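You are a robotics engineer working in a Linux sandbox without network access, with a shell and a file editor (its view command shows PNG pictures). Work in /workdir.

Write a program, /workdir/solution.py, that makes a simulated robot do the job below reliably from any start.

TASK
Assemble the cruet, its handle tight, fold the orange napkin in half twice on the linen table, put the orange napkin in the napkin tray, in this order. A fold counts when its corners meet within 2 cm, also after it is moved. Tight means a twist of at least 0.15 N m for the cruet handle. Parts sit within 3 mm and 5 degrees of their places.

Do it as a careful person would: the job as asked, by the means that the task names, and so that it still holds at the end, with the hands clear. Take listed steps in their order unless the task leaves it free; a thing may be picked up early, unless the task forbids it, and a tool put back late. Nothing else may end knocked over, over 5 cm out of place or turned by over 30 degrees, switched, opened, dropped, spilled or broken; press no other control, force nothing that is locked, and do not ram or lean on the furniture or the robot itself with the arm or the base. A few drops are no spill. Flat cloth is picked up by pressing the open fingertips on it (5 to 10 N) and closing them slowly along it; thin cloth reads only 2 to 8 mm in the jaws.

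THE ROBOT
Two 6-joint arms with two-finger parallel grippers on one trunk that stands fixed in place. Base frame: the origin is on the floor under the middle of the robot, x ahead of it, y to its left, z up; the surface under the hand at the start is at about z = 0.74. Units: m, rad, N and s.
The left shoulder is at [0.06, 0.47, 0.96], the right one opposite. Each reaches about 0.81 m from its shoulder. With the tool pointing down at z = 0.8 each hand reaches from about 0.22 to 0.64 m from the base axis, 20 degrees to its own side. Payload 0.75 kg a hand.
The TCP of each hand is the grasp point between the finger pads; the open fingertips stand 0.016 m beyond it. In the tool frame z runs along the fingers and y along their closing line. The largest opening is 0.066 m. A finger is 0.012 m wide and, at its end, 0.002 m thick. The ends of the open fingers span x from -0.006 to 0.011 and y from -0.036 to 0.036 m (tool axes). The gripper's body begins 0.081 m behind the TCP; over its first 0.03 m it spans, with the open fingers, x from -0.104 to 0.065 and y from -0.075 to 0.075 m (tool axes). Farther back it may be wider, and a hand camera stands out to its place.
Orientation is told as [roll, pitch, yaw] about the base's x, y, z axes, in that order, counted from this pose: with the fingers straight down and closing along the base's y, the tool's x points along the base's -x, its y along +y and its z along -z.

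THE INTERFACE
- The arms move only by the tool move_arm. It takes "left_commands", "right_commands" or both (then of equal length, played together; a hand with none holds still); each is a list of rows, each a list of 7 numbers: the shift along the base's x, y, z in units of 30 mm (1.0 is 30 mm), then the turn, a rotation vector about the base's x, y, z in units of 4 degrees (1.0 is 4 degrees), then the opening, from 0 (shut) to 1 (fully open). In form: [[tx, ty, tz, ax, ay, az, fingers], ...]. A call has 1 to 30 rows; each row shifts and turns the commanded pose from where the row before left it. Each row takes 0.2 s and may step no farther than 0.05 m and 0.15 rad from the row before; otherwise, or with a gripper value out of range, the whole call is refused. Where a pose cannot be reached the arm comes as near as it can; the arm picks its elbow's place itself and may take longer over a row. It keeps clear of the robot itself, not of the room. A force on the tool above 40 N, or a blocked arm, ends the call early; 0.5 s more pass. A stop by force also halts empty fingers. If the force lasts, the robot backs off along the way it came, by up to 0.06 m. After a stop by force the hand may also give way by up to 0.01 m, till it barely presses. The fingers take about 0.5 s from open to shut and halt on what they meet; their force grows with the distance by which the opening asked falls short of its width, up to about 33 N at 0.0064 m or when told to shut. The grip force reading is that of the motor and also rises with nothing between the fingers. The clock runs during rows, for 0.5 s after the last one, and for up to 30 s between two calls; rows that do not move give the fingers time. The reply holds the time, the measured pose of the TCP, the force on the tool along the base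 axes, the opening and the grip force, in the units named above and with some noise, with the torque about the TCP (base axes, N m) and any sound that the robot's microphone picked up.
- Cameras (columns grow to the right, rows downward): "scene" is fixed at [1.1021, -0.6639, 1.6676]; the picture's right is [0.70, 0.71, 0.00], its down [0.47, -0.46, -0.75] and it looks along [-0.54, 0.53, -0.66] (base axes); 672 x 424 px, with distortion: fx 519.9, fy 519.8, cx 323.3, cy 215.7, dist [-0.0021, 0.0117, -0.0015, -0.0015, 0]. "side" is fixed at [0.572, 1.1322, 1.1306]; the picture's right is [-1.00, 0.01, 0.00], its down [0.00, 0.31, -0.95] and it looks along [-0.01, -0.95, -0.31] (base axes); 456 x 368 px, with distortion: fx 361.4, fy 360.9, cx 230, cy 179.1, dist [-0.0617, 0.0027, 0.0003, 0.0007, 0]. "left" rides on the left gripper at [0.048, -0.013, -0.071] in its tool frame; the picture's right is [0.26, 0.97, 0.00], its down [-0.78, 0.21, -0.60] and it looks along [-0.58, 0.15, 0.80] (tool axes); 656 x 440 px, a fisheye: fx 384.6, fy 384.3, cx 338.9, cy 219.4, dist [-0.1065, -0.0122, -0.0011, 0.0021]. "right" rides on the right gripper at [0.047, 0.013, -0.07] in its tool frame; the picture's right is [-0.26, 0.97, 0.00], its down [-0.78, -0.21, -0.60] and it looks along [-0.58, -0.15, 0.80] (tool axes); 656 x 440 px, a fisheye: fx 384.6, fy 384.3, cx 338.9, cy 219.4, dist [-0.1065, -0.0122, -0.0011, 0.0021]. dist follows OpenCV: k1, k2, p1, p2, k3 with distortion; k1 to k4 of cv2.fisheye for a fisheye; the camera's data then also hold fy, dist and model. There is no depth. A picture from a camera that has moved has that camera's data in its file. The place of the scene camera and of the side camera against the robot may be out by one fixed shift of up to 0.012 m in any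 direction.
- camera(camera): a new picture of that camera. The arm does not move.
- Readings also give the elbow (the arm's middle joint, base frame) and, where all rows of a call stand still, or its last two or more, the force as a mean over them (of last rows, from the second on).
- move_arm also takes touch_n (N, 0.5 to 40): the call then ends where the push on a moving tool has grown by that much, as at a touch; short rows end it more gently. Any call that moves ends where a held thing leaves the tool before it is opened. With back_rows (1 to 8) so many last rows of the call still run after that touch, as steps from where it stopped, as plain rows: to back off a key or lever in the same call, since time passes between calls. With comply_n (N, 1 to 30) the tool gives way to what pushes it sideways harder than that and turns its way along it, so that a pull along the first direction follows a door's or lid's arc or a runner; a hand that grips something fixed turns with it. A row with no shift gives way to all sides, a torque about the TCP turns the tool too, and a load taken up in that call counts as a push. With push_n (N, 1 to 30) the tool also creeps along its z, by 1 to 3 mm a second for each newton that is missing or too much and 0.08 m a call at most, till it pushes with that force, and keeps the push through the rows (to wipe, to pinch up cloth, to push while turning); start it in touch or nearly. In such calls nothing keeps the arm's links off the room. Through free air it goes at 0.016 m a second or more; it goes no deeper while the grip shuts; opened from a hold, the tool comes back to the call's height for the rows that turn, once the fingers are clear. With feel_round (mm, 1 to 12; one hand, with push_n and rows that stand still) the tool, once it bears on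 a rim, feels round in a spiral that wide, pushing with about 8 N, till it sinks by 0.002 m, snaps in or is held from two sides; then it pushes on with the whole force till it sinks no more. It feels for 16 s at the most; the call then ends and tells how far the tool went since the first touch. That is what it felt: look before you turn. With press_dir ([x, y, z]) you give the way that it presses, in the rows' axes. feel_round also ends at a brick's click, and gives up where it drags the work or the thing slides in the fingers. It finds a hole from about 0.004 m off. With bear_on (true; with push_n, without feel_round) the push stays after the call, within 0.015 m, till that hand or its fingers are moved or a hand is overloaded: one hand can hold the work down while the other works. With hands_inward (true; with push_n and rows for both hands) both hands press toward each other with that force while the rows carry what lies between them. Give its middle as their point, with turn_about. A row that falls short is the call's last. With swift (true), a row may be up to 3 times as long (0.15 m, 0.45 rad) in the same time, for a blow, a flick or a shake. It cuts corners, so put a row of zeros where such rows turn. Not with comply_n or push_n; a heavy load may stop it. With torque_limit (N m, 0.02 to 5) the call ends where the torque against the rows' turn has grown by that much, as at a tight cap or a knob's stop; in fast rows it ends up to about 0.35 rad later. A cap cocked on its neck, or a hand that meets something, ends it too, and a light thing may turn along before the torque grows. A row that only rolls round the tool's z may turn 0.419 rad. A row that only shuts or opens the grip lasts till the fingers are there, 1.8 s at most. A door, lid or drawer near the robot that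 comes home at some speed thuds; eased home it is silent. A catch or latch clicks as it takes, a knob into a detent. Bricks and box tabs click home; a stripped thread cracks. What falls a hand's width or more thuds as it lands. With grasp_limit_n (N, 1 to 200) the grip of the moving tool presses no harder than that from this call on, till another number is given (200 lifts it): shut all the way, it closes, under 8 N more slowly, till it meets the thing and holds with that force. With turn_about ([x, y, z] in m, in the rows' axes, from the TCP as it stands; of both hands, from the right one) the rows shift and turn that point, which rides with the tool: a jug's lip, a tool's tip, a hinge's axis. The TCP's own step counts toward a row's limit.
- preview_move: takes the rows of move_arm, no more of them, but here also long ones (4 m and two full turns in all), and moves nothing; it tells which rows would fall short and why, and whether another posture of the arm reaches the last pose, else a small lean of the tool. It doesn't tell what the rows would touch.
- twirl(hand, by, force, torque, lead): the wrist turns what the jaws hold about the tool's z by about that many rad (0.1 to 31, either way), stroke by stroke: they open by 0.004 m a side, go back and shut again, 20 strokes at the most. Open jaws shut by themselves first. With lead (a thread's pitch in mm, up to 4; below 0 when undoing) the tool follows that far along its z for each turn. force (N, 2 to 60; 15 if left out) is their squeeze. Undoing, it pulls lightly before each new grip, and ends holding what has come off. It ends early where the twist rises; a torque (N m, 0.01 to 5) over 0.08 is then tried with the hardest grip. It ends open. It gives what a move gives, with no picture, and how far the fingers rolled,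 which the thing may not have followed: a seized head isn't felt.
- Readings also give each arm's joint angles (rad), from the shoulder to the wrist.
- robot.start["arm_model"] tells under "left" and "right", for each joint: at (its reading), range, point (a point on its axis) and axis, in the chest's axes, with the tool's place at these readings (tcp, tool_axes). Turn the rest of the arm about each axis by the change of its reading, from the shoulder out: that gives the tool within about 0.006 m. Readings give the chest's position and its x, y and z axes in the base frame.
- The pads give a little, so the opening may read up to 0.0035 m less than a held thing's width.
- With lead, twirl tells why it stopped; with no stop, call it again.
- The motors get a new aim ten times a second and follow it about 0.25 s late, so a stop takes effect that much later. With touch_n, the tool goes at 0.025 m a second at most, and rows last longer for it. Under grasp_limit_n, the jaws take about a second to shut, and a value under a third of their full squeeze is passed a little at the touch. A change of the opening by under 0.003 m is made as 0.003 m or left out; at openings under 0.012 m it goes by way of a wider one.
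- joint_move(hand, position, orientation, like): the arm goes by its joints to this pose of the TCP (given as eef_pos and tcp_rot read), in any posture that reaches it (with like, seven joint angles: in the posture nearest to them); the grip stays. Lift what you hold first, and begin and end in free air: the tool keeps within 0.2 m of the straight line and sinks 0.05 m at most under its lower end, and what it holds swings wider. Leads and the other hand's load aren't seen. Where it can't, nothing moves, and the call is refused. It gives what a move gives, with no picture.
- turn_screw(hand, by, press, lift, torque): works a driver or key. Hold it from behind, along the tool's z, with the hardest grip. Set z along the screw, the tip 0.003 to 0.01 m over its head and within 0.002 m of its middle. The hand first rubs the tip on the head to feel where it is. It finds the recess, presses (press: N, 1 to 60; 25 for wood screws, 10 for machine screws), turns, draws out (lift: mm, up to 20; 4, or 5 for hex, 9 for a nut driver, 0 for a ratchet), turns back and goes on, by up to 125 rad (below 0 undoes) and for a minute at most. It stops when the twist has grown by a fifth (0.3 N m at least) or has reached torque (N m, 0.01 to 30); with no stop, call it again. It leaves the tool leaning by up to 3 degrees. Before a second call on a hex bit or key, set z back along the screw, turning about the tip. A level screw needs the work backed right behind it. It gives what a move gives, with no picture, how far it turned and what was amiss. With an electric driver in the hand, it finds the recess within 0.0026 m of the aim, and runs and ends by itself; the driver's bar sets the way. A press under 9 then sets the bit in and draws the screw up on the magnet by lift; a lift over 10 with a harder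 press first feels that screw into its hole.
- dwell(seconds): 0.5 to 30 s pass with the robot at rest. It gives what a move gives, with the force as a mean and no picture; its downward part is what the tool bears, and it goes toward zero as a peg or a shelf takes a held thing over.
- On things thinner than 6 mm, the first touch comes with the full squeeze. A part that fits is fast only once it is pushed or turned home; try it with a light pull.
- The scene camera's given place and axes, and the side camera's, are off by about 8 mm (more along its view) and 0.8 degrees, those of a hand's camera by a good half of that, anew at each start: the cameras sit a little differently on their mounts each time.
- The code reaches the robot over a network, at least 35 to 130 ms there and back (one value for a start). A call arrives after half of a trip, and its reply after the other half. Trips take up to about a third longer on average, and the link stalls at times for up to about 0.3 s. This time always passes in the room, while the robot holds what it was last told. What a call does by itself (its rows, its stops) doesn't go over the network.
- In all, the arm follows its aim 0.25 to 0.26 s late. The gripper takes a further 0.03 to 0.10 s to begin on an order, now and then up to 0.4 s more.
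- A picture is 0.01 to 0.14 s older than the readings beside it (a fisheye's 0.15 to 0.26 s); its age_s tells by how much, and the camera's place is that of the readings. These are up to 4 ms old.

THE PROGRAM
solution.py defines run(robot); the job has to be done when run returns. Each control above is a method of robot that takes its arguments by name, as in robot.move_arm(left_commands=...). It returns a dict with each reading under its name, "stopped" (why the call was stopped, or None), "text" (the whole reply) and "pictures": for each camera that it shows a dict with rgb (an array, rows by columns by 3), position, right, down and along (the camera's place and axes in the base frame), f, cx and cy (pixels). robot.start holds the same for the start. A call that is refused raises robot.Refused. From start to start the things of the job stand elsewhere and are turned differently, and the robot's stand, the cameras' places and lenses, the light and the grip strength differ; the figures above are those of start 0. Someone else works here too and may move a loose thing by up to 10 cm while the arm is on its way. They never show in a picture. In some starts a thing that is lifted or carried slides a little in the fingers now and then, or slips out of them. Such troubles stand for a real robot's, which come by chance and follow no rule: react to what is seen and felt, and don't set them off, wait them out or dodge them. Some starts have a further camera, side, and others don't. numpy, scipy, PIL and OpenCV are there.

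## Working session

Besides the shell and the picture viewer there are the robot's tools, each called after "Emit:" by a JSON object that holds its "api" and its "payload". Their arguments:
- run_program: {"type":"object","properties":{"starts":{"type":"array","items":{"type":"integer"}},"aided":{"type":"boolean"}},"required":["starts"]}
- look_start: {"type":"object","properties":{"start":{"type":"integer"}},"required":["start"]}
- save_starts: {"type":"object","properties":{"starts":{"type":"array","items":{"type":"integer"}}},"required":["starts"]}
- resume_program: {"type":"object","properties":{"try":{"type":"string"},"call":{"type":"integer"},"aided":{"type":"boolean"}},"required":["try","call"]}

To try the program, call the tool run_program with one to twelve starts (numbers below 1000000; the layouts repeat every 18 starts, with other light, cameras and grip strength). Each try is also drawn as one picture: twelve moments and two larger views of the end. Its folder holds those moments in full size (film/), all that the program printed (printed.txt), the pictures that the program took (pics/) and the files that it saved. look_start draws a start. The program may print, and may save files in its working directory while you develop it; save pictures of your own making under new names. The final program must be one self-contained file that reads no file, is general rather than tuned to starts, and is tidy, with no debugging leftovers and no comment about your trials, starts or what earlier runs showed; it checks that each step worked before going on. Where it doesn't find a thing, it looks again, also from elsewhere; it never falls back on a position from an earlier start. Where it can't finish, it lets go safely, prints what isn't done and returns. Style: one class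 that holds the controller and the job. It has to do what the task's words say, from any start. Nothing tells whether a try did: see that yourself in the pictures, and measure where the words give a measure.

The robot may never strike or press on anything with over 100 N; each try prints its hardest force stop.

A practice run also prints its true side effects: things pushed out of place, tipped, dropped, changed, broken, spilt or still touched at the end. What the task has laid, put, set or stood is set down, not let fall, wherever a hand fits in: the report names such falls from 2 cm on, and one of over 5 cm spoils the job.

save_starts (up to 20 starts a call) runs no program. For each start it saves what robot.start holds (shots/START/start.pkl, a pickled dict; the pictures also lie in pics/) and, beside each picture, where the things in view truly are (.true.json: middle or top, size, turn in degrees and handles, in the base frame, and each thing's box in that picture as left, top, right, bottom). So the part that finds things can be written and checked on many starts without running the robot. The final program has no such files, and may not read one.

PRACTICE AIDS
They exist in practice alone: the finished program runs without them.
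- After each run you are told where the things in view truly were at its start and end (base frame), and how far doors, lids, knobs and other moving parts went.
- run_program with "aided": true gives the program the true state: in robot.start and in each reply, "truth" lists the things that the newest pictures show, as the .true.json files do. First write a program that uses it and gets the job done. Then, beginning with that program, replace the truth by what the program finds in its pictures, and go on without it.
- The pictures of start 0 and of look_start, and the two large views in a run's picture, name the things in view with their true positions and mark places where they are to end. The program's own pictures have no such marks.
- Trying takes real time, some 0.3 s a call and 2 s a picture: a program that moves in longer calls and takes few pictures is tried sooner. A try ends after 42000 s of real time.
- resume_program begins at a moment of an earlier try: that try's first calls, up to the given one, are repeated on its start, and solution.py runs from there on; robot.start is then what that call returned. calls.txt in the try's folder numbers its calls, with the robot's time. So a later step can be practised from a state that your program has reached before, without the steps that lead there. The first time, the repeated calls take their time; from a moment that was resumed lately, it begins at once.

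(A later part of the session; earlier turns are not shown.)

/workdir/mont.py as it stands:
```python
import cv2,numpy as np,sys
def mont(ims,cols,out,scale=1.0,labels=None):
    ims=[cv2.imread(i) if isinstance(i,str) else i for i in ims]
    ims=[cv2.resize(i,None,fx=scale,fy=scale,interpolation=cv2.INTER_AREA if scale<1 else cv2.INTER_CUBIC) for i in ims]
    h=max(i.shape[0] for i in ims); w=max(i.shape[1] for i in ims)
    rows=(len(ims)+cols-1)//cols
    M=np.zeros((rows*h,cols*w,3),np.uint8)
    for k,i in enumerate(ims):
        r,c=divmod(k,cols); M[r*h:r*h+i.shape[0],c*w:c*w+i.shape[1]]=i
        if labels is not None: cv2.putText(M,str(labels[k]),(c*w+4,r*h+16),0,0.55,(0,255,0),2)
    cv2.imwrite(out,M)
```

```bash
cd /workdir && cat src/10_head.py src/30_control.py src/80_run.py
```

```text
"""Assemble the cruet, fold the orange napkin twice and lay it in the napkin tray."""
import re
from itertools import cycle, repeat
from types import SimpleNamespace as Record

import cv2
import numpy as np
from scipy.optimize import least_squares
from scipy.spatial.transform import Rotation

HANDS = ("left", "right")
UP = np.array([0.0, 0.0, 1.0])
UPRIGHT = np.eye(3)
FINGERS_DOWN = np.diag([-1.0, 1.0, -1.0])
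JOINTS = [0, 1, 3, 4, 5, 6]           # the readings that belong to real joints
OPENING = 0.066
TIP = 0.016                           # fingertips beyond the TCP
TIPS = np.array([0.0033, 0, TIP])     # their middle, in the tool frame
TABLE_Z = 0.74
TRAY_Z = TABLE_Z + 0.004              # floor of the cruet tray
CLOTH_Z = TABLE_Z + 0.001
SIDE = {"left": 1, "right": -1}

# A joint rests off its aim by its sag and its friction; both grow with gravity's lever (m).
SAG = np.array([0.0, 0.026, 0.018, 0.063, 0.040, 0.0])
FRICTION = np.array([0.0045, 0.001, 0.0, 0.0033, 0.0024, 0.0057])
FRICTION_BY_LEVER = np.array([0.0, 0.0154, 0.028, 0.058, 0.018, 0.0])

# How far an arm may be from its model (joints, shift, base tilt, turn of its camera), and the scene camera.
ARM_DOUBT = np.r_[np.radians([1.2, 0.5, 0.5, 3, 3, 3]), [0.004] * 3, np.radians([0.3, 0.3, 0.4, 0.4, 0.4])]
SCENE_DOUBT = np.r_[[0.01] * 3, [0.012] * 3]

# How far a thing's place (3) and turn (3) may be from where it is expected.
ROUGH = [0.02, 0.02, 0.01, 0.06, 0.06, 0.2]
STANDING = [0.01, 0.01, 0.0015, 0.002, 0.002, 0.1]
FALLEN = [0.01, 0.01, 0.001, 0.015, 0.015, 0.2]
GRIPPED = [0.005, 0.001, 0.005, 0.004, 0.04, 0.001]

# Merits of a match between a shape and a picture.
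LIKELY, SURE = 0.45, 0.6
NO_MATCH = Record(merit=0.0)

# Straight edges of a finger's silhouette and two convex blocks that cover it:
# tool frame, y counted outward from the pad.
FINGER_EDGES = np.array([[(15.48, 17.39, -20), (8.2, 1.69, 16)],
                         [(7.5, 0.07, 15.86), (-1, 0.07, 15.86)],
                         [(-1.62, 0.07, 15.86), (-15.74, 3.94, -25)]]) / 1000
FINGER_BLOCKS = np.array([
    [(8.5, 0, 16), (-2, 0, 16), (8.5, 2, 16), (-2, 2, 16),
     (20, 5, -42), (20, 28, -42), (-22, 5, -42), (-22, 28, -42)],
    [(-22, 5, -42), (-22, 30, -42), (28, 6, -45), (28, 32, -45),
     (28, 7, -64), (28, 32, -64), (-32, 8, -70), (-32, 45, -70)]]) / 1000


def turned_shape(solids, circles, rims=()):
    """A thing made of upright tubes (x, y, inner r, outer r, z0, z1) with circular edges (x, y, r, z)."""
    return Record(solids=np.array(solids) / 1000, circles=np.array([*rims, *circles]) / 1000, rims=len(rims))


def cruet_part(colour, seat, height, grip_z, waist, shape, profile):
    """seat: its place on the stand; grip_z, waist: the heights at which it is gripped standing and fallen over;
    shape, profile: its edges from above and from the side."""
    return Record(colour=colour, seat=np.array(seat), height=height, grip_z=grip_z, waist=waist,
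                  shape=shape, profile=profile, radius=shape.solids[0, 3])


def pot(colour, x, y, r):
    body, shoulder, cap = (0, 0, 0, r, 0, 46), (0, 0, 0, 0.9 * r, 47, 50.5), (0, 0, 0, 0.8 * r, 52, 58)
    cap_edges = [(0, 0, 0.8 * r, 58), (0, 0, 0.8 * r, 52)]
    return cruet_part(colour, (x, y, 0.012), 0.062, 0.02, 0.025,
                      turned_shape([body, cap], cap_edges + [(0, 0, r, 46), (0, 0, r, 1.3)]),
                      turned_shape([body, shoulder, cap], cap_edges + [(0, 0, r, 0.8)]))


COLUMN = turned_shape([(0, 0, 0, 10.3, 0, 55)], [(0, 0, 10.3, 55), (0, 0, 3.1, 55), (0, 0, 10.3, 0)])
HANDLE = turned_shape([(0, 0, 0, 12.5, 20, 35.7), (0, 0, 0, 11, 0, 10.5), (0, 0, 0, 9, 36, 39)],
                      [(0, 0, 12.5, 35.7), (0, 0, 12.5, 20), (0, 0, 11, 10.5), (0, 0, 11, 0)])
HANDLE_PROFILE = turned_shape([(0, 0, 0, 12.7, 21.5, 36), (0, 0, 0, 10.8, 0, 12.3), (0, 0, 0, 4.5, 12.3, 19)],
                              [(0, 0, 12.7, 36), (0, 0, 12.7, 21.5), (0, 0, 10.8, 12.3), (0, 0, 10.8, 0)])
PARTS = {"column": cruet_part("brown", (0, 0, 0.012), 0.055, 0.02, 0.028, COLUMN, COLUMN),
         "handle": cruet_part("gold", (0, 0, 0.067), 0.041, 0.007, 0.026, HANDLE, HANDLE_PROFILE),
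         "mustard": pot("gold", -0.0333, -0.0333, 23.9), "oregano": pot("green", -0.0333, 0.0333, 18.4),
         "pepper": pot("black", 0.0333, 0.0333, 20.9), "salt": pot("white", 0.0333, -0.0333, 16)}
POTS = ("mustard", "oregano", "pepper", "salt")
RINGS = [(*PARTS[name].seat[:2] * 1000, PARTS[name].radius * 1000 + 4) for name in POTS]
RING_Z = 0.024
ROD_Z = 0.078
THREAD_Z = 0.070
CLEAR_Z = TRAY_Z + ROD_Z + 0.013      # above all of the cruet but its fitted handle
STAND_RADIUS = 0.0764
STAND = turned_shape(
    [(0, 0, 0, 76.4, 9, 12), (0, 0, 0, 2.8, 12, 76)] + [(x, y, r - 3.5, r, 12, 24) for x, y, r in RINGS],
    [(0, 0, 76.4, 12.3)] + [(x, y, r - inset, z) for x, y, r in RINGS for inset, z in ((3.5, 24), (0, 12.3), (3.5, 12))],
    [(x, y, r, 24) for x, y, r in RINGS])
BRASS = np.array([0.3, 0.7, -0.8])    # colour weights under which a ring's rim stands out

# Where a fallen part is stood up again: on the open table, with the hand tipping square to the arm.
RIGHTING = Record(origin=np.array([0.42, -0.06, CLOTH_Z]), yaw=-0.72, lean=0.87)

# Strokes that screw the handle on; for the last one the pads, which hold best, lie on its knob.
RUN_DOWN = Record(angle=4.0, step=0.135, grip_z=0.01, push=0.003, torque=0.06)
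NIP_UP = Record(angle=0.6, step=0.03, grip_z=0.022, push=0.007, torque=0.22)
TIGHT = 0.15

HALF = 0.177                          # of the napkin's side
RIM, RIM_Z = 0.23, TABLE_Z + 0.03     # the napkin tray's rim

# Where the arms reach well: the middle of the open napkin's near hem and of the folded one's, each facing
# into the cloth, and the point to which the strip's end is drawn before it is turned over.
OPEN_HEM = Record(origin=np.array([0.352, -0.01, CLOTH_Z]), yaw=0.0)
FOLDED_HEM = Record(origin=np.array([0.456, -0.1, CLOTH_Z]), yaw=0.94)
FAR_END = Record(origin=np.array([0.48, -0.05, CLOTH_Z]), yaw=-0.25)
STRIP = 0.168

# How the napkin lies after no, one and two folds.
SPREAD = Record(name="open", size=(2 * HALF, 2 * HALF), yaw=OPEN_HEM.yaw)
HALVED = Record(name="folded in half", size=(2 * HALF, HALF), yaw=FOLDED_HEM.yaw - np.pi / 2)
QUARTERED = Record(name="folded twice", size=(HALF, HALF), yaw=FAR_END.yaw)

# Cloth gives as it is laid, so a held hem is aimed this far off the lower one (ahead, left), and a held end with
# its left fingers this far off the lower end's open corners.
HEM_AIM = (-0.0045, -0.002)
END_AIM = (0.008, 0.146)


def under(slants, rolls, gap=0.03, opening=0.06, height=0.005, grip=(0.025, 0.024), swivel=0.0, lean=0.0,
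          pitch=0.78, spin=0.0):
    """A way to slip the lower finger under a raised hem.

    slants, rolls: of the hand against the hem, as it enters and as it grips; gap: from the raised point;
    height: of the lower finger's tip; grip: how far from the corner's two edges; swivel: further slant for the grip;
    lean: of the hand as it looks for the corner; pitch, spin: of the tool."""
    return Record(**locals())


UNDER_PLEAT = under((0.65, 0.25), (0.5, 0.0), opening=0.055)
UNDER_CORNER = under((0.78, 0.3), (0.6, 0.0), gap=0.074, opening=OPENING, height=0.007)
UNDER_FOLD = under((0.7, 0.5), (0.8, 0.0), gap=0.008, height=0.007, grip=(0.022, 0.024), swivel=0.65)
UNDER_PAIR = under((0.79, 0.79), (0.55, 0.55), grip=(0.022, 0.024), lean=0.35, pitch=0.7, spin=np.pi)
UNDER_SIDE = under((0.28, 0.0), (0.35, 0.0), opening=0.055, grip=(0.028, 0.085), spin=np.pi)

# Tilts of the open and the shut hand with which the first fold is scooped up, in turn until both layers come.
BITES = ((0.01, 0.05), (0.035, 0.08), (-0.015, 0.025))

# Paths of the fingertips (ahead, height, pitch and the left hand's roll), with a look before each new leg.
LAYING_OUT = ((-0.02, 0.342), (0.06, 0.292), (0.16, 0.19, 0.1))
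LAYING_BACK = ((0.175, 0.128, 0.2), (0.125, 0.09, 0.5), (0.065, 0.035, 0.4, 0.1))
LAYING_ANEW = ((0.1, 0.085, 0.4), (0.165, 0.16, 0.15), (0.165, 0.135, 0.2), (0.12, 0.1, 0.5), (0.065, 0.043, 0.4, 0.1))
LAYING_DOWN = ((0.029, 0.012, 0.15),)
FLIPPING = (((-0.205, 0.17, -0.15),),
            ((-0.168, 0.158, -0.35), (-0.1, 0.092, -0.5), (-0.07, 0.06, -0.5)),
            ((-0.038, 0.022, -0.55), (-0.024, 0.006, -0.55)))
CARRYING = ((-0.17, 0.085, 0.7), (-0.06, 0.08, 0.7), (0.02, 0.05, 0.6), (0.05, 0.014, 0.3))


class Unfinished(Exception):
    """A step that could not be done."""


class Missed(Unfinished):
    """A try at the napkin that failed and may be made again."""


class Job:
    """The controller of both arms and the steps of the job."""

    def __init__(self, robot):
        self.robot = robot
        self.reading = robot.start
        self.arms = {hand: self.arm_record(hand) for hand in HANDS}
        self.stand = None             # pose of the cruet stand
        self.places = {}              # foot of each part where it was last seen
        self.handled = set()          # the parts that have been in the hand
        self.seated = set()           # the parts that are on the stand
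        self.sightings = []           # views with the pixels of landmarks in them
        self.marks = {}               # where each landmark lies
        self.scene_error = np.zeros(6)
        self.held = None              # pose of the part in the right hand, in the tool frame
        self.napkin = None            # its outline where it was last seen
        self.taken = {}               # the pose in which each hand last shut on the napkin
        self.span = 0.0               # between the fingertips that hold the napkin's hem
        self.bites = cycle(BITES)     # how the fold is scooped up next
        self.grips = {}               # how each hand holds its corner

    # ---- Arms ----

    def arm_record(self, hand):
        start = self.robot.start
        model, chest = start["arm_model"][hand], np.array(start["chest position"])
        chain = Record(rest=np.array(model["at"])[JOINTS], points=np.array(model["point"])[JOINTS] + chest,
                       axes=unit(np.array(model["axis"])[JOINTS]), tcp=np.array(model["tcp"]) + chest,
                       tool=turn(turn_vector(np.array(model["tool_axes"]).T)))
        arm = Record(read=chain, true=chain, skew=np.zeros(3), senses=np.zeros(6), aim=self.read_pose(hand),
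                     opening=OPENING, ranges=np.array(model["range"])[JOINTS])
        picture = start["pictures"][hand]
        tcp, tool = arm.aim
        arm.mount = (tool.T @ (picture["position"] - tcp), tool.T @ self.camera_axes(picture))
        return arm

    def read_pose(self, hand):
        return (np.array(self.reading[hand + "_eef_pos"]),
                Rotation.from_euler("xyz", self.reading[hand + "_tcp_rot"]).as_matrix() @ FINGERS_DOWN)

    def angles(self, hand):
        return inverse(self.arms[hand].read, self.read_pose(hand), np.array(self.reading[hand + "_joint angles"])[JOINTS])

    def pose(self, hand):
        """Where the tool truly is."""
        return forward(self.arms[hand].true, self.angles(hand))[:2]

    def tips(self, hand):
        place, tool = self.pose(hand)
        return place + tool @ TIPS

    def reaches(self, hand, pose):
        arm = self.arms[hand]
        if overreach(arm.true, pose, 0.98).any():
            return False
        angles = inverse(arm.true, pose, self.angles(hand))
        return np.minimum(angles - arm.ranges[:, 0], arm.ranges[:, 1] - angles).min() > 0.025

    def tips_at(self, hand, place, tool, axis=None):
        """The pose with the fingertips at a place; to reach it the tool leans about an axis, or its closing line."""
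        axis = tool[:, 1] if axis is None else axis
        tools = [turn(lean * axis) @ tool for lean in sorted(np.arange(-35, 36) * 0.04, key=abs)]
        poses = [(place - leaning @ TIPS, leaning) for leaning in tools if leaning[2, 2] < -0.7]
        return next((pose for pose in poses if self.reaches(hand, pose)),
                    min(poses, key=lambda pose: norm(overreach(self.arms[hand].true, pose, 0.9))))

    def width(self, hand):
        return self.reading[hand + "_grip_width"]

    def send(self, aims, **options):
        """Play commanded poses, one a row, in as many calls as it takes; returns why it stopped early, if it did."""
        for first in range(0, max(map(len, aims.values())), 30):
            stopped = self.play({hand: poses[first:first + 30] for hand, poses in aims.items()}, **options)
            if stopped:
                return stopped
        return None

    def play(self, aims, openings=(), **options):
        """One call of move_arm, keeping track of the pose and the opening that each hand is left aiming at."""
        passed = {hand: [self.arms[hand].aim] for hand in aims}
        for hand, poses in aims.items():
            arm, rows = self.arms[hand], []
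            for row, (place, tool) in enumerate(poses):
                arm.opening = openings[row] if row < len(openings) else arm.opening
                shift, spin = place - arm.aim[0], turn_vector(tool @ arm.aim[1].T)
                shift, spin = shift / max(1, norm(shift) / 0.049), spin / max(1, norm(spin) / 0.148)
                rows.append([*map(float, shift / 0.03), *map(float, spin / np.radians(4)), float(arm.opening / OPENING)])
                arm.aim = arm.aim[0] + shift, turn(spin) @ arm.aim[1]
                passed[hand].append(arm.aim)
            options[hand + "_commands"] = rows
        self.reading = self.robot.move_arm(**options)
        stopped = self.reading["stopped"] or "".join(self.reading["text"].partition("out of reach")[1:]).split("\n")[0]
        for hand in aims if stopped else ():
            arm, (place, tool) = self.arms[hand], self.read_pose(hand)
            if "row's line" in stopped or not self.reading["stopped"]:
                row = int(re.search(r"rows? (\d+)", stopped)[1])
                start, end = passed[hand][row - 1:row + 1]
                way = unit(end[0] - start[0]) * (norm(end[0] - start[0]) > 1e-6)
                arm.aim = end[0] + way * ((place - end[0]) @ way), end[1]
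            else:
                arm.aim = place, tool
        return stopped

    def follow(self, paths, rest=1, **options):
        """Lead the hands through true poses, one a row, with their joints' sag and friction made up for."""
        aims = {}
        for hand, path in paths.items():
            arm, angles, aims[hand] = self.arms[hand], self.angles(hand), []
            for pose in path:
                wanted = inverse(arm.true, pose, angles)
                arm.senses = np.clip(arm.senses + (wanted - angles) / 0.001, -1, 1)
                angles = wanted
                led = np.clip(angles + joint_lead(arm.read, angles, arm.senses), *(arm.ranges + [0.025, -0.025]).T)
                aims[hand].append(forward(arm.read, led)[:2])
            aims[hand] += aims[hand][-1:] * rest
        return self.send(aims, **options)

    def move(self, *goals, step=0.025, **options):
        """Move in straight lines through goals, each a dict of a true pose for every hand that takes part."""
        paths = {hand: [self.pose(hand)] for hand in goals[0]}
        for goal in goals:
            count = max(max(norm(goal[hand][0] - path[-1][0]) / step,
                            norm(turn_vector(goal[hand][1] @ path[-1][1].T)) / 0.11) for hand, path in paths.items())
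            for hand, path in paths.items():
                path += between(path[-1], goal[hand], int(count) + 1)
        return self.follow({hand: path[1:] for hand, path in paths.items()}, **options)

    def settle(self, hand, pose, point, within=0.0006):
        """Come down on a pose in the same way again and again, aiming off by the last miss of a point of the tool."""
        arm, (place, axes) = self.arms[hand], pose
        angles = inverse(arm.true, pose, self.angles(hand))
        arm.senses = np.where(inverse(arm.true, (place - 0.01 * UP, axes), angles) < angles, -1.0, 1.0)
        for attempt in range(8):
            angles = inverse(arm.true, (place, axes), angles)
            back = angles + joint_lead(arm.read, angles, -arm.senses) - 0.006 * arm.senses
            ahead = angles + joint_lead(arm.read, angles, arm.senses)
            self.send({hand: [forward(arm.read, back + (ahead - back) * t)[:2] for t in (0, 0, 0.6, 0.85, 1, 1)]})
            tcp, tool = self.pose(hand)
            miss = pose[0] - tcp + (pose[1] - tool) @ point
            if norm(miss * [1, 1, 0.3]) < within + 0.00005 * attempt:
                break
            place = place + miss / min(attempt + 1.3, 3)

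    def lower(self, hand, depth, step=0.002, **options):
        """Shift the aim truly straight down, so that the joints keep their lead."""
        arm = self.arms[hand]
        aim = inverse(arm.read, arm.aim, self.angles(hand))
        tcp, tool = forward(arm.true, aim)[:2]
        path = between((tcp, tool), (tcp - depth * UP, tool), min(int(abs(depth) / step) + 1, 29))
        return self.send({hand: [forward(arm.read, inverse(arm.true, pose, aim))[:2] for pose in path + path[-1:]]},
                         **options)

    def roll(self, hand, angle, step, **options):
        """Turn the wrist alone, clockwise as the tool sees it."""
        place, tool = self.arms[hand].aim
        turns = np.linspace(0, angle, int(abs(angle) / step) + 2)[1:]
        return self.send({hand: [(place, tool @ turn(UP * a)) for a in turns]}, **options)

    def unroll(self, hand):
        """Turn the wrist to the middle of its range."""
        self.roll(hand, -self.angles(hand)[5], 0.145)

    def relax(self, hand):
        """Take the lead for friction out of the aim, so that the arm stays put when shaken."""
        arm, angles = self.arms[hand], self.angles(hand)
        arm.senses = np.zeros(6)
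        self.send({hand: [forward(arm.read, angles + joint_lead(arm.read, angles, arm.senses))[:2]]})

    def stay(self, hands, rows, **options):
        return self.send({hand: [self.arms[hand].aim] * rows for hand in hands}, **options)

    def set_opening(self, hands, opening, rows=3, **options):
        for hand in hands:
            self.arms[hand].opening = min(opening, OPENING)
        return self.stay(hands, rows, **options)

    def reset_aim(self, hand):
        """In free air, give the arm an absolute aim, so that the commanded pose is known exactly."""
        place, tool = self.read_pose(hand)
        place = place + 0.01 * UP
        try:
            self.reading = self.robot.joint_move(hand=hand, position=place.tolist(),
                                                 orientation=list(self.reading[hand + "_tcp_rot"]),
                                                 like=list(self.reading[hand + "_joint angles"]))
        except self.robot.Refused:
            return
        self.arms[hand].aim = place, tool

    # ---- Cameras ----

    @staticmethod
    def camera_axes(picture):
        return turn(turn_vector(np.array([picture["right"], picture["down"], picture["along"]]).T))

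    def look(self, camera):
        """A new picture with its camera's true pose and a mask of the pixels that show the room."""
        picture = self.robot.camera(camera=camera)["pictures"][camera]
        rgb = np.asarray(picture["rgb"], np.float32)
        view = Record(camera=camera, rgb=rgb, image=cv2.GaussianBlur(255 * (rgb / 255) ** 0.75, (0, 0), 0.7),
                      focal=np.array([picture["f"], picture.get("fy", picture["f"])]),
                      centre=np.array([picture["cx"], picture["cy"]]), dist=np.array(picture.get("dist", [0.0] * 5)),
                      fisheye=picture.get("model") == "fisheye",
                      given=(np.array(picture["position"]), self.camera_axes(picture)))
        free = np.zeros(rgb.shape[:2], np.float32)
        free[1:-1, 1:-1] = 1
        if camera in HANDS:
            view.angles = self.angles(camera)
            view.place, view.axes = self.arms[camera].mount
            for side in (-1, 1):
                for block in (FINGER_BLOCKS + [0, self.width(camera) / 2, 0]) * [1, side, 1]:
                    cloud = np.linspace(block[:, None], block[None], 6).reshape(-1, 3)
                    cv2.fillConvexPoly(free, cv2.convexHull(project(view, cloud).astype(np.int32)), 0)
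        view.free = cv2.erode(free, np.ones((7, 7)))
        return self.located(view)

    def located(self, view):
        """The view with its camera's pose as the calibration now has it."""
        if view.camera in HANDS:
            arm = self.arms[view.camera]
            tcp, tool = forward(arm.true, view.angles)[:2]
            skewed = tool @ turn(arm.skew)
            view.place, view.axes = tcp + TIP * tool[:, 2] + skewed @ (arm.mount[0] - TIP * UP), skewed @ arm.mount[1]
        else:
            view.place, view.axes = view.given[0] + self.scene_error[:3], turn(self.scene_error[3:]) @ view.given[1]
        return view

    def calibrate_camera(self, hand):
        """Find the hand camera's place on the tool from the dark fingers' edges; returns the share that fits."""
        arm, view = self.arms[hand], self.look(hand)
        view.place, view.axes = arm.mount
        points, tangents = [], []
        for side in (-1, 1):
            for start, end in (FINGER_EDGES + [0, self.width(hand) / 2, 0]) * [1, side, 1]:
                points.append(np.linspace(start, end, 22)[1:-1])
                tangents.append(np.tile((end - start) * side, (20, 1)))
        points, tangents = np.vstack(points), np.vstack(tangents)
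        normals = edge_normals(view, points, tangents)[1]
        ticks = np.arange(-0.016, 0.0161, 0.001)
        shifts = np.stack(np.meshgrid(ticks, ticks[4:-4], ticks), -1).reshape(-1, 1, 3)
        pixels = project(view, points[::3] - shifts)
        light = np.log(cv2.GaussianBlur(view.rgb.max(2), (0, 0), 1.5) + 20)
        contrast = sample(light, pixels + 4 * normals[::3]) - sample(light, pixels - 4 * normals[::3])
        shift = shifts[np.clip(contrast, -0.8, 0.8).sum(1).argmax(), 0]
        for reach in (6, 3, 2):
            pixels, normals = edge_normals(view, points - shift, tangents)
            offsets, strength = find_edges(view.image, pixels, normals, reach, np.full((len(pixels), 3), -0.5))
            targets, good = pixels + normals * offsets[:, None], strength > 10
            fit = least_squares(lambda s: ((project(view, points - s) - targets) * normals).sum(1) * good, shift,
                                loss="soft_l1", f_scale=0.4, x_scale=0.001)
            shift = fit.x
        share = np.mean(good & (np.abs(fit.fun) < 1.2))
        if share > 0.6:
            arm.mount = arm.mount[0] + shift, arm.mount[1]
        return share

    def note_marks(self, view, marks):
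        """Keep the pixels at which a view shows landmarks."""
        if marks:
            self.marks.update(marks)
            self.sightings.append((view, list(marks), project(view, list(marks.values()))))

    def calibrate_arms(self):
        """Fit the arms' and cameras' errors to all landmarks seen; returns the share of sightings that agree."""
        doubt, names = np.r_[ARM_DOUBT, ARM_DOUBT, SCENE_DOUBT], list(self.marks)

        def misses(values):
            *arm_errors, self.scene_error = np.split(values[:len(doubt)] * doubt, [len(ARM_DOUBT), -6])
            for arm, errors in zip(self.arms.values(), arm_errors):
                arm.true, arm.skew = with_errors(arm.read, errors), errors[-3:]
            for name, place in zip(names, values[len(doubt):].reshape(-1, 2) / 100):
                self.marks[name] = at_height(place, self.marks[name][2])
            return np.concatenate([(project(self.located(view), [self.marks[name] for name in seen]) - pixels).ravel()
                                   for view, seen, pixels in self.sightings])

        def costs(values, scale):
            miss = misses(values)
            return np.r_[2 * np.sign(miss) * scale * np.sqrt(np.log1p((miss / scale) ** 2)), values[:len(doubt)]]

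        values = np.r_[np.zeros(len(doubt)), np.ravel([self.marks[name][:2] for name in names]) * 100]
        for scale in (20.0, 1.5):
            values = least_squares(costs, values, args=(scale,), max_nfev=25).x
        return np.mean(np.abs(misses(values)) < 2)

    # ---- The whole job ----

    def persist(self, step):
        """Do a step, beginning anew when the napkin was missed."""
        for attempts_left in (3, 2, 1, 0):
            try:
                return step()
            except Missed:
                if not attempts_left:
                    raise
                self.set_down()

    def run(self):
        steps = [("looking round", self.survey), ("assembling the cruet", self.assemble_cruet),
                 ("the napkin's first fold", self.first_fold), ("its second fold", self.second_fold),
                 ("putting it in the napkin tray", self.put_away)]
        try:
            while steps:
                self.persist(steps[0][1])
                steps.pop(0)
            print("The cruet is assembled and the folded napkin lies in its tray.")
        except (Unfinished, self.robot.Refused) as trouble:
            print(f"Stopped because {trouble}. Not done: {', '.join(name for name, _ in steps)}.")
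            self.set_down()
        self.stand_back()


def run(robot):
    Job(robot).run()
```

```bash
cd /workdir && grep -n "def " src/20_geom.py src/40_see.py src/45_survey.py src/50_cruet.py | head -120; sed -n '/^def cloth_votes/,$p' src/20_geom.py
```

```text
src/20_geom.py:1:def turn(vector):
src/20_geom.py:5:def turn_vector(matrix):
src/20_geom.py:9:def norm(vector):
src/20_geom.py:13:def unit(vector):
src/20_geom.py:17:def at_height(point, z):
src/20_geom.py:21:def apart(one, other):
src/20_geom.py:26:def heading(vector):
src/20_geom.py:30:def bearing(yaw):
src/20_geom.py:34:def pointing_down(yaw, lean=0.0):
src/20_geom.py:39:def tipped(yaw, tilt):
src/20_geom.py:44:def astride(part, middle, yaw, lean=0.0):
src/20_geom.py:50:def pitched(hand, yaw, pitch, lean=0.0, spin=0.0):
src/20_geom.py:57:def upper_side(tool):
src/20_geom.py:62:def off(frame, ahead, left=0.0, height=CLOTH_Z - TABLE_Z):
src/20_geom.py:67:def viewpoint(target, height, yaw, back):
src/20_geom.py:72:def forward(chain, angles):
src/20_geom.py:83:def overreach(chain, pose, stretch):
src/20_geom.py:90:def inverse(chain, pose, angles):
src/20_geom.py:104:def with_errors(chain, errors):
src/20_geom.py:113:def joint_lead(chain, angles, senses):
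src/20_geom.py:117:    def lever(mass):
src/20_geom.py:125:def between(start, end, count):
src/20_geom.py:131:def project(view, points):
src/20_geom.py:147:def sample(image, pixels):
src/20_geom.py:153:def level_grid(centre, half, step):
src/20_geom.py:159:def unhidden(points, eye, solids):
src/20_geom.py:172:def outline(shape, eye):
src/20_geom.py:190:def edge_normals(view, points, tangents):
src/20_geom.py:196:def find_edges(image, pixels, normals, reach, weights=None):
src/20_geom.py:214:def fit_shape(view, shape, pose, spread, slack, others=(), prior=None):
src/20_geom.py:252:def edge_field(view, grid):
src/20_geom.py:260:def correlate(field, pattern):
src/20_geom.py:265:def circle_score(view, grid, radius, width):
src/20_geom.py:273:def bar_scores(view, grid, radius, length, yaws):
src/20_geom.py:281:def likeliest(fits):
src/20_geom.py:285:def peaks(score, count):
src/20_geom.py:292:def hsv(rgb):
src/20_geom.py:299:def coloured(rgb, colour):
src/20_geom.py:310:def parting_hue(view):
src/20_geom.py:318:def cloth_votes(view, grid):
src/20_geom.py:332:def largest_patch(mask):
src/20_geom.py:343:def cloth_corner(view, near, inward, radius):
src/20_geom.py:372:def cloth_slopes(view, grid):
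src/20_geom.py:379:def fit_edges(views, frame, path, radius, swing):
src/20_geom.py:398:def inward_ways(corners, index):
src/20_geom.py:402:def cloth_outline(views, facing):
src/20_geom.py:415:def nearest_quarter(yaw, facing):
src/20_geom.py:420:def square_rim(views, near):
src/40_see.py:3:    def solids(self, *but):
src/40_see.py:11:    def fit_stand(self, view, pose, spread):
src/40_see.py:20:    def search_stand(self, view, near, spread):
src/40_see.py:40:    def colour_share(self, view, name, fit, others):
src/40_see.py:59:    def search_part(self, view, name, near, half):
src/40_see.py:77:    def fit_fallen(self, view, name, middle, axes):
src/40_see.py:92:    def search_fallen(self, view, name, near, half):
src/40_see.py:103:    def seat(self, name):
src/40_see.py:106:    def note_stand(self, fit):
src/40_see.py:110:    def sight_stand(self, view):
src/40_see.py:120:    def best_match(self, view, name):
src/40_see.py:128:    def sight_part(self, view, name):
src/40_see.py:135:    def sight_held(self, view, name):
src/45_survey.py:1:    def find_stand(self, spread):
src/45_survey.py:12:    def sight_marks(self, camera, stand, corners):
src/45_survey.py:27:    def survey(self):
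src/50_cruet.py:3:    def carry(self, pose, height):
src/50_cruet.py:9:    def rise(self, hand, height, step=0.015):
src/50_cruet.py:13:    def holds(self, name):
src/50_cruet.py:16:    def held_pose(self):
src/50_cruet.py:20:    def room(self, name, tips, yaw, reach):
src/50_cruet.py:26:    def clear_yaw(self, name, foot):
src/50_cruet.py:31:    def tray_views(self):
src/50_cruet.py:40:    def take_stock(self, wanted):
src/50_cruet.py:57:    def hover_over(self, name):
src/50_cruet.py:71:    def pick(self, name):
src/50_cruet.py:89:    def holding_at(self, name, foot):
src/50_cruet.py:95:    def wiggle(self, hand, radius):
src/50_cruet.py:103:    def sink_to(self, z):
src/50_cruet.py:110:    def is_down(self, name, level):
src/50_cruet.py:116:    def insert(self, name):
src/50_cruet.py:145:    def put_back(self, name, foot):
src/50_cruet.py:150:    def release(self, name):
src/50_cruet.py:158:    def hover_over_fallen(self, name, fit):
src/50_cruet.py:176:    def find_fallen(self, name):
src/50_cruet.py:186:    def pick_fallen(self, name, fit):
src/50_cruet.py:198:    def stand_up(self, name, fit):
src/50_cruet.py:200:        def at(height, lean, shift=0.0):
src/50_cruet.py:222:    def sits(self, name):
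src/50_cruet.py:225:    def fit_part(self, name):
src/50_cruet.py:242:    def fit_parts(self, *names):
src/50_cruet.py:250:    def turn_handle(self, home, stroke):
src/50_cruet.py:275:    def screw_down(self, home):
src/50_cruet.py:287:    def tighten(self):
src/50_cruet.py:294:    def assemble_cruet(self):
def cloth_votes(view, grid):
    """For each point of a grid: 1 where the view shows orange cloth, -1 where it shows wood, else 0."""
    pixels = project(view, grid)
    rgb = sample(cv2.GaussianBlur(view.rgb, (0, 0), 0.8), pixels)
    hue, saturation, value = hsv(rgb)
    exposure = rgb[..., 0] / max(222.0, np.percentile(view.rgb[..., 0], 99.5))
    limit = np.minimum(np.interp(exposure, [0.3, 0.55, 0.9, 0.96, 1.0], [20, 22.5, 27, 29.5, 35]), parting_hue(view))
    glaring = (rgb[..., 0] > 232) & (rgb[..., 0] - rgb[..., 1] > 49)
    limit += 8 * glaring
    cloth = (hue > 3) & (hue < limit) & (saturation > 0.42) & (value > 0.2)
    wood = (hue >= limit) & (hue < 70) & (value > 0.2)
    return (cloth.astype(np.float32) - wood) * (sample(view.free, pixels) > 0.99)


def largest_patch(mask):
    """The largest connected patch of a mask, with its holes filled."""
    mask = cv2.morphologyEx(mask.astype(np.uint8), cv2.MORPH_CLOSE, np.ones((3, 3)))
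    mask = cv2.morphologyEx(mask, cv2.MORPH_OPEN, np.ones((3, 3)))
    contours = cv2.findContours(mask, cv2.RETR_EXTERNAL, cv2.CHAIN_APPROX_NONE)[0]
    patch = np.zeros_like(mask)
    if contours:
        cv2.drawContours(patch, [max(contours, key=cv2.contourArea)], 0, 1, -1)
    return patch


def cloth_corner(view, near, inward, radius):
    """The cloth's corner within radius of near, where two edges leave in about the two inward directions, or None."""
    grid = level_grid(near, radius + 0.06, 0.001)
    patch = largest_patch(cloth_votes(view, grid) > 0)
    open_view = cv2.erode(sample(view.free, project(view, grid)), np.ones((7, 7)), borderValue=0) > 0.99
    rim = grid[(cv2.morphologyEx(patch, cv2.MORPH_GRADIENT, np.ones((3, 3))) > 0) & open_view][:, :2]
    close = rim[norm(rim - near[:2]) < radius]
    if len(close) < 20:
        return None
    ways = np.array(inward)[:, :2]
    corner = close[(close @ ways.sum(0)).argmin()]
    for band in (0.35, 0.15, 0.1):
        normals, levels = [], []
        for index, way in enumerate(ways):
            along, across = (rim - corner) @ way, (rim - corner) @ [-way[1], way[0]]
            edge = rim[(along > 0.004) & (along < 0.06) & (np.abs(across) < 0.002 + band * along)]
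            if len(edge) < 12:
                return None
            if np.ptp(edge @ way) > 0.025:
                line = np.linalg.svd(edge - edge.mean(0), full_matrices=False)[2][0]
                ways[index] = line * np.sign(line @ way)
            normals.append(np.array([-way[1], way[0]]))
            levels.append(normals[-1] @ edge.mean(0))
        if abs(ways[0] @ ways[1]) > 0.5:
            return None
        corner = np.linalg.solve(normals, levels)
    return at_height(corner, near[2])


def cloth_slopes(view, grid):
    """On a grid, vectors up to 1 long that point from wood into cloth where the view shows the two meet."""
    votes = cloth_votes(view, grid)
    cloth, wood = [cv2.GaussianBlur(np.float32(votes * sign > 0), (0, 0), 2) for sign in (1, -1)]
    return unit(np.stack(np.gradient(cloth - wood), -1)) * 4 * (cloth * wood)[..., None]


def fit_edges(views, frame, path, radius, swing):
    """Shift and turn a frame until a path in it has the cloth on its left and wood on its right; None if it hasn't."""
    step, best, path = 0.0015, NO_MATCH, np.array(path)
    runs = [np.linspace(start, end, int(norm(end - start) / 0.005) + 1)[1:-1] for start, end in zip(path, path[1:])]
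    points = np.vstack(runs)
    normals = np.vstack([np.tile(unit(run[1] - run[0]) @ [[0, 1], [-1, 0]], (len(run), 1)) for run in runs])
    grid = level_grid(at_height(frame.origin, CLOTH_Z), step * np.ceil((radius + norm(path).max()) / step + 2), step)
    slopes = sum(cloth_slopes(view, grid) * (0.3 / (0.1 + norm(grid - view.place)))[..., None] for view in views)
    shifts = level_grid(np.zeros(3), step * round(radius / step), step)
    for yaw in frame.yaw + np.linspace(-swing, swing, 41):
        spin = turn(UP * yaw)[:2, :2]
        cells = np.round(points @ spin.T / step).astype(int) + (len(grid) - len(shifts)) // 2
        merits = np.mean([slopes[x:x + len(shifts), y:y + len(shifts)] @ normal
                          for (x, y), normal in zip(cells, normals @ spin.T)], 0) - 0.3 * norm(shifts)
        if merits.max() > best.merit:
            best = Record(merit=merits.max(), yaw=yaw, origin=frame.origin + shifts.reshape(-1, 3)[merits.argmax()])
    return best if best.merit > 0.25 else None


def inward_ways(corners, index):
    return unit(corners[[index - 1, (index + 1) % 4]] - corners[index])


def cloth_outline(views, facing):
    """The cloth's points, area, turn and corners (near left, near right, far right, far left), or None."""
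    grid = level_grid(np.array([0.5, 0.05, CLOTH_Z]), 0.45, 0.002)
    votes = sum(cloth_votes(view, grid) / norm(grid - view.place) ** 3 for view in views)
    points = grid[largest_patch(votes > 0) > 0]
    if len(points) < 2000:
        return None
    yaw = nearest_quarter(np.radians(cv2.minAreaRect(np.float32(points[:, :2] * 1000))[2]), facing)
    diagonals = np.array([[-1, 1, 0], [-1, -1, 0], [1, -1, 0], [1, 1, 0]]) @ turn(UP * yaw).T
    return Record(points=points, area=len(points) * 0.002 ** 2, yaw=yaw, corners=points[(points @ diagonals.T).argmax(0)],
                  size=np.ptp(points @ turn(UP * yaw), axis=0)[:2])


def nearest_quarter(yaw, facing):
    """Of a square's four directions, the one nearest to facing."""
    return facing + (yaw - facing + np.pi / 4) % (np.pi / 2) - np.pi / 4


def square_rim(views, near):
    """The napkin tray's middle and turn, found by the top and foot of its four sides within 0.17 m of near, or None."""
    step, best = 0.002, NO_MATCH
    half = round(RIM / 2 / step)
    for yaw in np.radians(np.arange(45, 135, 2)):
        grid = level_grid(np.zeros(3), RIM / 2 + 0.17, step) @ turn(UP * yaw).T + near
        levels = [(view, project(view, grid - depth * UP)) for view in views for depth in (0, 0.026)]
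        lights = [np.log(sample(view.image, pixels).sum(-1) + 30) for view, pixels in levels]
        shown = [sample(view.free, pixels) > 0.99 for view, pixels in levels]
        sides = []
        for axis, window in enumerate(((2 * half - 20, 3), (3, 2 * half - 20))):
            edges = sum(np.minimum(np.abs(np.gradient(light, axis=axis)) / 0.04, 1) * seen
                        for light, seen in zip(lights, shown)) / np.maximum(sum(shown), 1)
            sides += [np.roll(cv2.blur(edges, window), shift, axis) for shift in (-half, half)]
        merits = (np.prod(sides, 0).clip(0) ** 0.25)[half:-half, half:-half]
        if merits.max() > best.merit:
            best = Record(merit=merits.max(), yaw=yaw, origin=grid[half:-half, half:-half].reshape(-1, 3)[merits.argmax()])
    return best if best.merit > 0.3 else None
```

```bash
cd /workdir && cat dev/n4.py tmp/whole.py tmp/nap.py dev/vw.py; cat tmp/vo.py; ls runs | tail -5; ls runs/207 runs/207/* | head -60
```

```text
"""tracing on top of the napkin pipeline"""
from tr import *
import os,job
del Exp.tips
def variant():
    n=int(open('/workdir/tmp/variant').read()); open('/workdir/tmp/variant','w').write(str(n+1)); return n
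def i(v): return str(np.round(np.array(v)*1e3).astype(int).tolist()).replace(', ',',')
def rel(f,p): return (p-at_height(f.origin,0))@turn(UP*f.yaw)
_fit=job.fit_edges
class N4(Trace):
    grips={}; stage=0; limit=.035; busy=('orange napkin',)
    def __init__(j,robot,state=None):
        super().__init__(robot,state); j.bites=cycle(BITES)
        for h in HANDS: j.arms[h].ranges=np.array([[-3.054,3.054],[-1.815,1.2217],[.035,3.107],[-3.054,3.054],[-1.83,2.199],[-3.054,3.054]])
        def fit(views,frame,path,*a):
            r=_fit(views,frame,path,*a); C=j.T(False)[0]
            if not r: print(f'[{j.robot.n}] NO FIT',i(rel(frame,C))); return r
            K=np.array(path)[1:-1]; Q=rel(r,C)
            print(f'[{j.robot.n}] fit {r.merit:.2f} moved',i(rel(frame,r.origin)[:2]),i(r.yaw-frame.yaw),'true',*[f'{k}'+i(Q[k,:2]-p) for p in K for k in range(4) if norm(Q[k]-[*p,0])<.03]); j.frame=r
            return r
        job.fit_edges=fit
    def watch(j):
        j.busy=tuple(set(j.busy)|{'orange napkin'}); super().watch()
    def T(j,new=True):
        if new: j.robot.camera(camera='scene')
        t=j.robot.true('orange napkin')
        return (np.array(t['own_corners'])-UP*.74,t['top_z']-.74) if t else (np.zeros((4,3)),0)
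    def W(j): return 'w'+i([j.width(h)*10 for h in HANDS])
    def state(j,l,yaw=None,new=True):
        C,top=j.T(new); M=turn(UP*(j.frame.yaw if yaw is None else yaw))[:,:2]
        pairs=((0,3),(1,2)) if j.stage<2 else ((3,2),(0,2),(1,2),(0,3),(0,1),(3,1)); g=max(norm(C[a]-C[b]) for a,b in pairs)
        print(f'[{j.robot.n}] ##',l,*[f'{a}-{b}'+i((C[a]-C[b])@M) for a,b in pairs[:3]],'z',i(C[:,2]),'gap',i(g),'top',i(top))
        return g
    def C(j,l,*cams):
        j.pics(*cams); C,top=j.T(); print(f'[{j.robot.n}]',l,i(C),j.W(),*[h[0]+i(j.tips(h)-UP*.74) for h in HANDS]); return C+UP*.74
    def held_at(j,hand,new=False):
        C=j.T(new)[0]+UP*.74; return hand[0]+' '+' '.join(f'{k}'+i((C[k]-j.tips(hand))@j.pose(hand)[1]) for k in range(4) if norm(C[k]-j.tips(hand))<.07 and C[k,2]>.746)
    def find_napkin(j,*a,**k):
        n=super().find_napkin(*a,**k); C=j.T(False)[0]
        print(f'[{j.robot.n}] found',i(n.corners[:,:2]),'size',i(n.size),'yaw',round(n.yaw,2),'fill',round(n.area/n.size.prod(),2),'err',i([e for e in (norm((C-c)[:,:2]).min() for c in n.corners) if e<.06])); return n
    def find_tray(j):
        t=super().find_tray(); T=j.robot.true('napkin tray'); print(f'[{j.robot.n}] tray',round(t.merit,2),i(t.origin),round(np.degrees(t.yaw)),T and (i(T['centre']),T['yaw'])); return t
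    def shut_on_lower_finger(j,h,corner,style):
        C=j.T(False)[0]; Q=rel(corner,C)
        print(f'[{j.robot.n}] margin',i(j.grips[h].margin),'moved',i(rel(corner,j.frame.origin)[1]),'tip',i(rel(corner,j.tips(h)-UP*.74-(j.width(h)/2+.002)*upper_side(j.pose(h)[1]))),*[f'{k}'+i(Q[k]) for k in range(4) if norm(Q[k])<.07]); return super().shut_on_lower_finger(h,corner,style)
    def shut(j,h,*a):
        super().shut(h,*a); print(f'[{j.robot.n}] shut',j.W(),j.held_at(h,True))
    def set_down(j):
        print(f'[{j.robot.n}] FAIL set_down',sys.exc_info()[1]); super().set_down()
    def check_unmoved(j,hands):
        P=j.napkin.points[None,::5]; V=[]; look=j.look; j.look=lambda c:V.append(look(c)) or V[-1]
        try: super().check_unmoved(hands)
        finally: del j.look; v=sum(cloth_votes(x,P)/norm(P-x.place) for x in V); print(f'[{j.robot.n}] unmoved {np.mean(v<0):.3f} {np.mean(v>0):.2f}')
    def first_fold(j): j.save('cruet'); super().first_fold()
    def take_fold(j,*a):
        j.args=a; j.save('pair'); super().take_fold(*a)
    def take_hem(j,hem):
        j.hem=hem; j.save('take'); return super().take_hem(hem)
    def hang(j):
        j.save('two'); super().hang(); print('span',i(j.span),j.W(),j.held_at('left',True),j.held_at('right')); j.save('hang')
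    def drop_flaps(j,poses,*a):
        j.T(); print(f'[{j.robot.n}] drop',j.W(),*[j.held_at(h)+' at'+i(rel(j.frame,j.tips(h))-UP*.74) for h in poses],i(rel(j.frame,j.T(False)[0])[1:3]) if j.stage==1 else ''); super().drop_flaps(poses,*a)
    def lay_folded(j,*a):
        r=super().lay_folded(*a); j.stage=1; j.state('fold1'); j.save('fold1'); return r
    def lay_leg(j,hem,leg):
        j.leg=leg
        if leg is job.LAYING_ANEW: print(f'[{j.robot.n}] FAIL anew',i(rel(j.frame,j.T(False)[0])))
        return super().lay_leg(hem,leg)
    def lower_hem(j,*a,**k):
        V=[]; look=j.look; j.look=lambda c:V.append(look(c)) or V[-1]
        try: h=super().lower_hem(*a,**k)
        finally: del j.look
        A=np.arange(.13,.23,.001)
        if j.leg is job.LAYING_DOWN: print('   ## creep',i(rel(a[0],np.array([off(h,0,y) for y in (HALF,-HALF)]))[:,0]-.014),'fold at',i([A[cloth_votes(v,np.array([[off(h,x,y,.004) for x in A]]))[0]>0].max(initial=0) for v,y in zip(V[1:],(.15,-.15))]),'tips',*[i(rel(h,j.tips(x))[:2]) for x in HANDS])
        return h
    def flip_end(j,*a):
        j.args=a; j.save('held2'); r=super().flip_end(*a); j.stage=2; j.state(f'fold2 span {j.span:.3f}'); j.save('fold2'); return r
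    def top_view(j):
        c=j.robot.true('orange napkin')['centre']; j.set_opening(HANDS,.066,1)
        j.move({'left':j.holding('left',np.array([c[0]-.06,c[1]+.07,.92]),pointing_down(-.9)),'right':j.holding('right',np.array([.3,-.24,.97]),pointing_down(.9))},step=.04); j.pics('left'); print('TOP',j.robot.n)
    def scoop(j,*a):
        super().scoop(*a)
        if j.stage==2: j.state('held3',new=False)
    def lay_in_tray(j,*a):
        j.state('held4'); j.args=a; j.save('held4')
        super().lay_in_tray(*a); j.move({'left':viewpoint(at_height(a[1].origin,TABLE_Z),.2,0,.06)}); j.pics('left'); j.state('tray',0); print(j.robot.true('napkin tray')['centre'],i(np.array(j.robot.true('orange napkin')['corners'])-a[1].origin))
    def fresh(j,n):
        j.robot.n=n; j.reading=j.robot.start
        for h in HANDS: j.arms[h].opening=j.width(h); j.reset_aim(h)
        return j
import sys; sys.path[:0]=['/workdir/dev']
from n4 import *
def run(robot): N4(robot).run()
import sys; sys.path[:0]=['/workdir/dev']
from n4 import *
class Y(N4):
    def assemble_cruet(j): pass
def run(robot): Y(robot).run()
"""views of a recorded run"""
from off import *
import glob,pickle
def job_of(state):
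    j=Job.__new__(Job); d=pickle.load(open(glob.glob('/workdir/runs/'+state+'.pkl')[0],'rb')); vars(j).update(d); j.robot=Fake(None); return j
def views_of(j,run,calls):
    S={s['n']:s for s in shots(glob.glob('/workdir/runs/'+run+'*')[0])}; out=[]
    for c in calls:
        feed(j,S[c]); v=j.look(S[c]['cam']); v.poses={h:j.pose(h) for h in HANDS}; v.w={h:j.width(h) for h in HANDS}; v.truth=S[c]['truth']; out.append(v)
    return out
def draw(v,lines,k=1):
    im=cv2.resize(v.rgb[...,::-1].astype(np.uint8),None,fx=k,fy=k,interpolation=cv2.INTER_CUBIC); im=(255*(im/255)**.7).astype(np.uint8)
    for P,c in lines: cv2.polylines(im,[np.round(project(v,np.array(P))*k).astype(np.int32)],False,c,1,cv2.LINE_AA)
    return im
import sys; sys.path[:0]=['/workdir/dev','/workdir']
from vw import *
from mont import mont
# usage: vo.py cols scale run:call,call  -> picture and votes
ims=[];L=[]
for a in sys.argv[3:]:
    r,cs=a.split(':'); d=glob.glob('runs/'+r+'*')[0]; j=job_of([f for f in glob.glob(d+'/*.pkl') if 'log' not in f][0][5:-4])
    for c,v in zip(cs.split(','),views_of(j,r,[int(c) for c in cs.split(',')])):
        import job
        H,W=v.rgb.shape[:2]; px=np.stack(np.meshgrid(np.arange(W),np.arange(H)),-1).astype(float); P=job.project; job.project=lambda *_:px
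        vo=job.cloth_votes(v,None); job.project=P
        im=v.rgb[...,::-1].astype(np.uint8); o=im.copy(); o[vo>0]=o[vo>0]//2+np.uint8([0,0,127]); o[vo<0]=o[vo<0]//2+np.uint8([127,60,0])
        ims+=[cv2.resize(x,(656,440)) for x in (im,o)]; L+=[f'{r} {c}',f'limit {parting_hue(v):.1f}']
mont(ims,int(sys.argv[1]),'/workdir/tmp/m.png',float(sys.argv[2]),L)
207_start60
207_start61
207_start62
207_start63
207_start64ls: cannot access 'runs/207': No such file or directory
ls: cannot access 'runs/207/*': No such file or directory
```

```bash
cd /workdir && tail -12 runs/207_start63/out.txt; grep -n "camera" runs/207_start63/calls.txt | tail -14; grep -n "found\|fold1" runs/207_start62/out.txt; sed -n '/^def hsv/,/^def cloth_votes/p' src/20_geom.py
```

```text
SAVED two call 479
span 312 w[18,18] l 0[22,-3,-27] r 1[10,3,-29]
SAVED hang call 486
[490] fit 0.60 moved [-17,-10] -32 true
[494] fit 0.63 moved [1,1] 0 true 3[3,2] 2[1,2]
[498] fit 0.55 moved [5,-2] 24 true 3[3,1] 2[3,0]
   ## creep [-13,-5] fold at [191,176] tips [37,154] [30,-158]
[499] drop w[18,18] r 1[8,1,-26] at[30,-158,11] l 0[21,-2,-27] at[37,154,15] 
[502] ## fold1 0-3[7,2] 1-2[0,6] z [1,2,1,1] gap 8 top 13
SAVED fold1 call 502
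Stopped because the napkin is not seen to lie folded in half. Not done: the napkin's first fold, its second fold, putting it in the napkin tray.
[520] FAIL set_down the napkin is not seen to lie folded in half
496:496 807.0 s camera
497:497 807.0 s camera
498:498 807.1 s camera
499:499 807.4 s camera
502:502 811.7 s camera
506:506 817.2 s camera
507:507 817.2 s camera
508:508 817.3 s camera
512:512 820.9 s camera
513:513 821.0 s camera
514:514 821.1 s camera
518:518 824.4 s camera
519:519 824.5 s camera
520:520 824.6 s camera
70:[276] found [[308,140],[296,-214],[642,-218],[636,130]] size [357,359] yaw -0.02 fill 0.96 err [13,8,6,12]
72:[308] found [[342,142],[364,-206],[714,-172],[686,146]] size [359,355] yaw 0.08 fill 0.91 err [5,7,38,10]
90:[364] ## fold1 0-3[-1,-2] 1-2[4,4] z [1,2,1,1] gap 5 top 10
91:SAVED fold1 call 364
92:[382] found [[410,108],[324,-38],[614,-226],[714,-76]] size [361,186] yaw -0.58 fill 0.95 err [4,2]
93:[400] found [[410,108],[324,-36],[614,-226],[714,-76]] size [360,186] yaw -0.58 fill 0.95 err [4,2]
111:[461] found [[334,20],[322,-150],[500,-170],[506,14]] size [195,194] yaw -0.12 fill 0.92 err [4]
113:[470] found [[336,22],[328,-152],[500,-170],[506,14]] size [196,193] yaw -0.13 fill 0.92 err [4]
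125:[507] found [[360,412],[356,236],[532,262],[538,410]] size [184,186] yaw 0.0 fill 0.92 err [18]
def hsv(rgb):
    """Hue (degrees, with the reds around 0), saturation and value of pixels."""
    converted = cv2.cvtColor(rgb.reshape(1, -1, 3).astype(np.float32) / 255, cv2.COLOR_RGB2HSV).reshape(rgb.shape)
    hue, saturation, value = np.moveaxis(converted, -1, 0)
    return (hue + 60) % 360 - 60, saturation, value


def coloured(rgb, colour):
    """Which pixels are of the named colour."""
    hue, saturation, value = hsv(rgb)
    return {"gold": (hue > 25) & (hue < 65) & (saturation > 0.35),
            "green": (hue > 70) & (hue < 180) & (saturation > 0.25),
            "brown": (hue > -25) & (hue < 36) & (saturation > 0.15) & (value < 0.85),
            "black": value < 0.4,
            "chrome": saturation * value < 0.25,
            "white": (saturation < 0.35) & (value > 0.35)}[colour]


def parting_hue(view):
    """A hue between those that the napkin and the table have in this camera's colours."""
    hue, saturation, value = hsv(view.rgb[::4, ::4])
    cloth, wood = [np.median(np.r_[hue[(hue > low) & (hue < high) & (saturation > least) & (value > 0.4)], [usual] * 50])
                   for low, usual, high, least in ((5, 16, 25, 0.5), (27, 38, 70, 0.25))]
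    return 0.35 * cloth + 0.65 * wood


def cloth_votes(view, grid):
```

```bash
cd /workdir && rm -f tmp/m.png; python3 tmp/vo.py 4 0.6 207_start63:506,507,508,512,513,514
```

```text
(no output)
```

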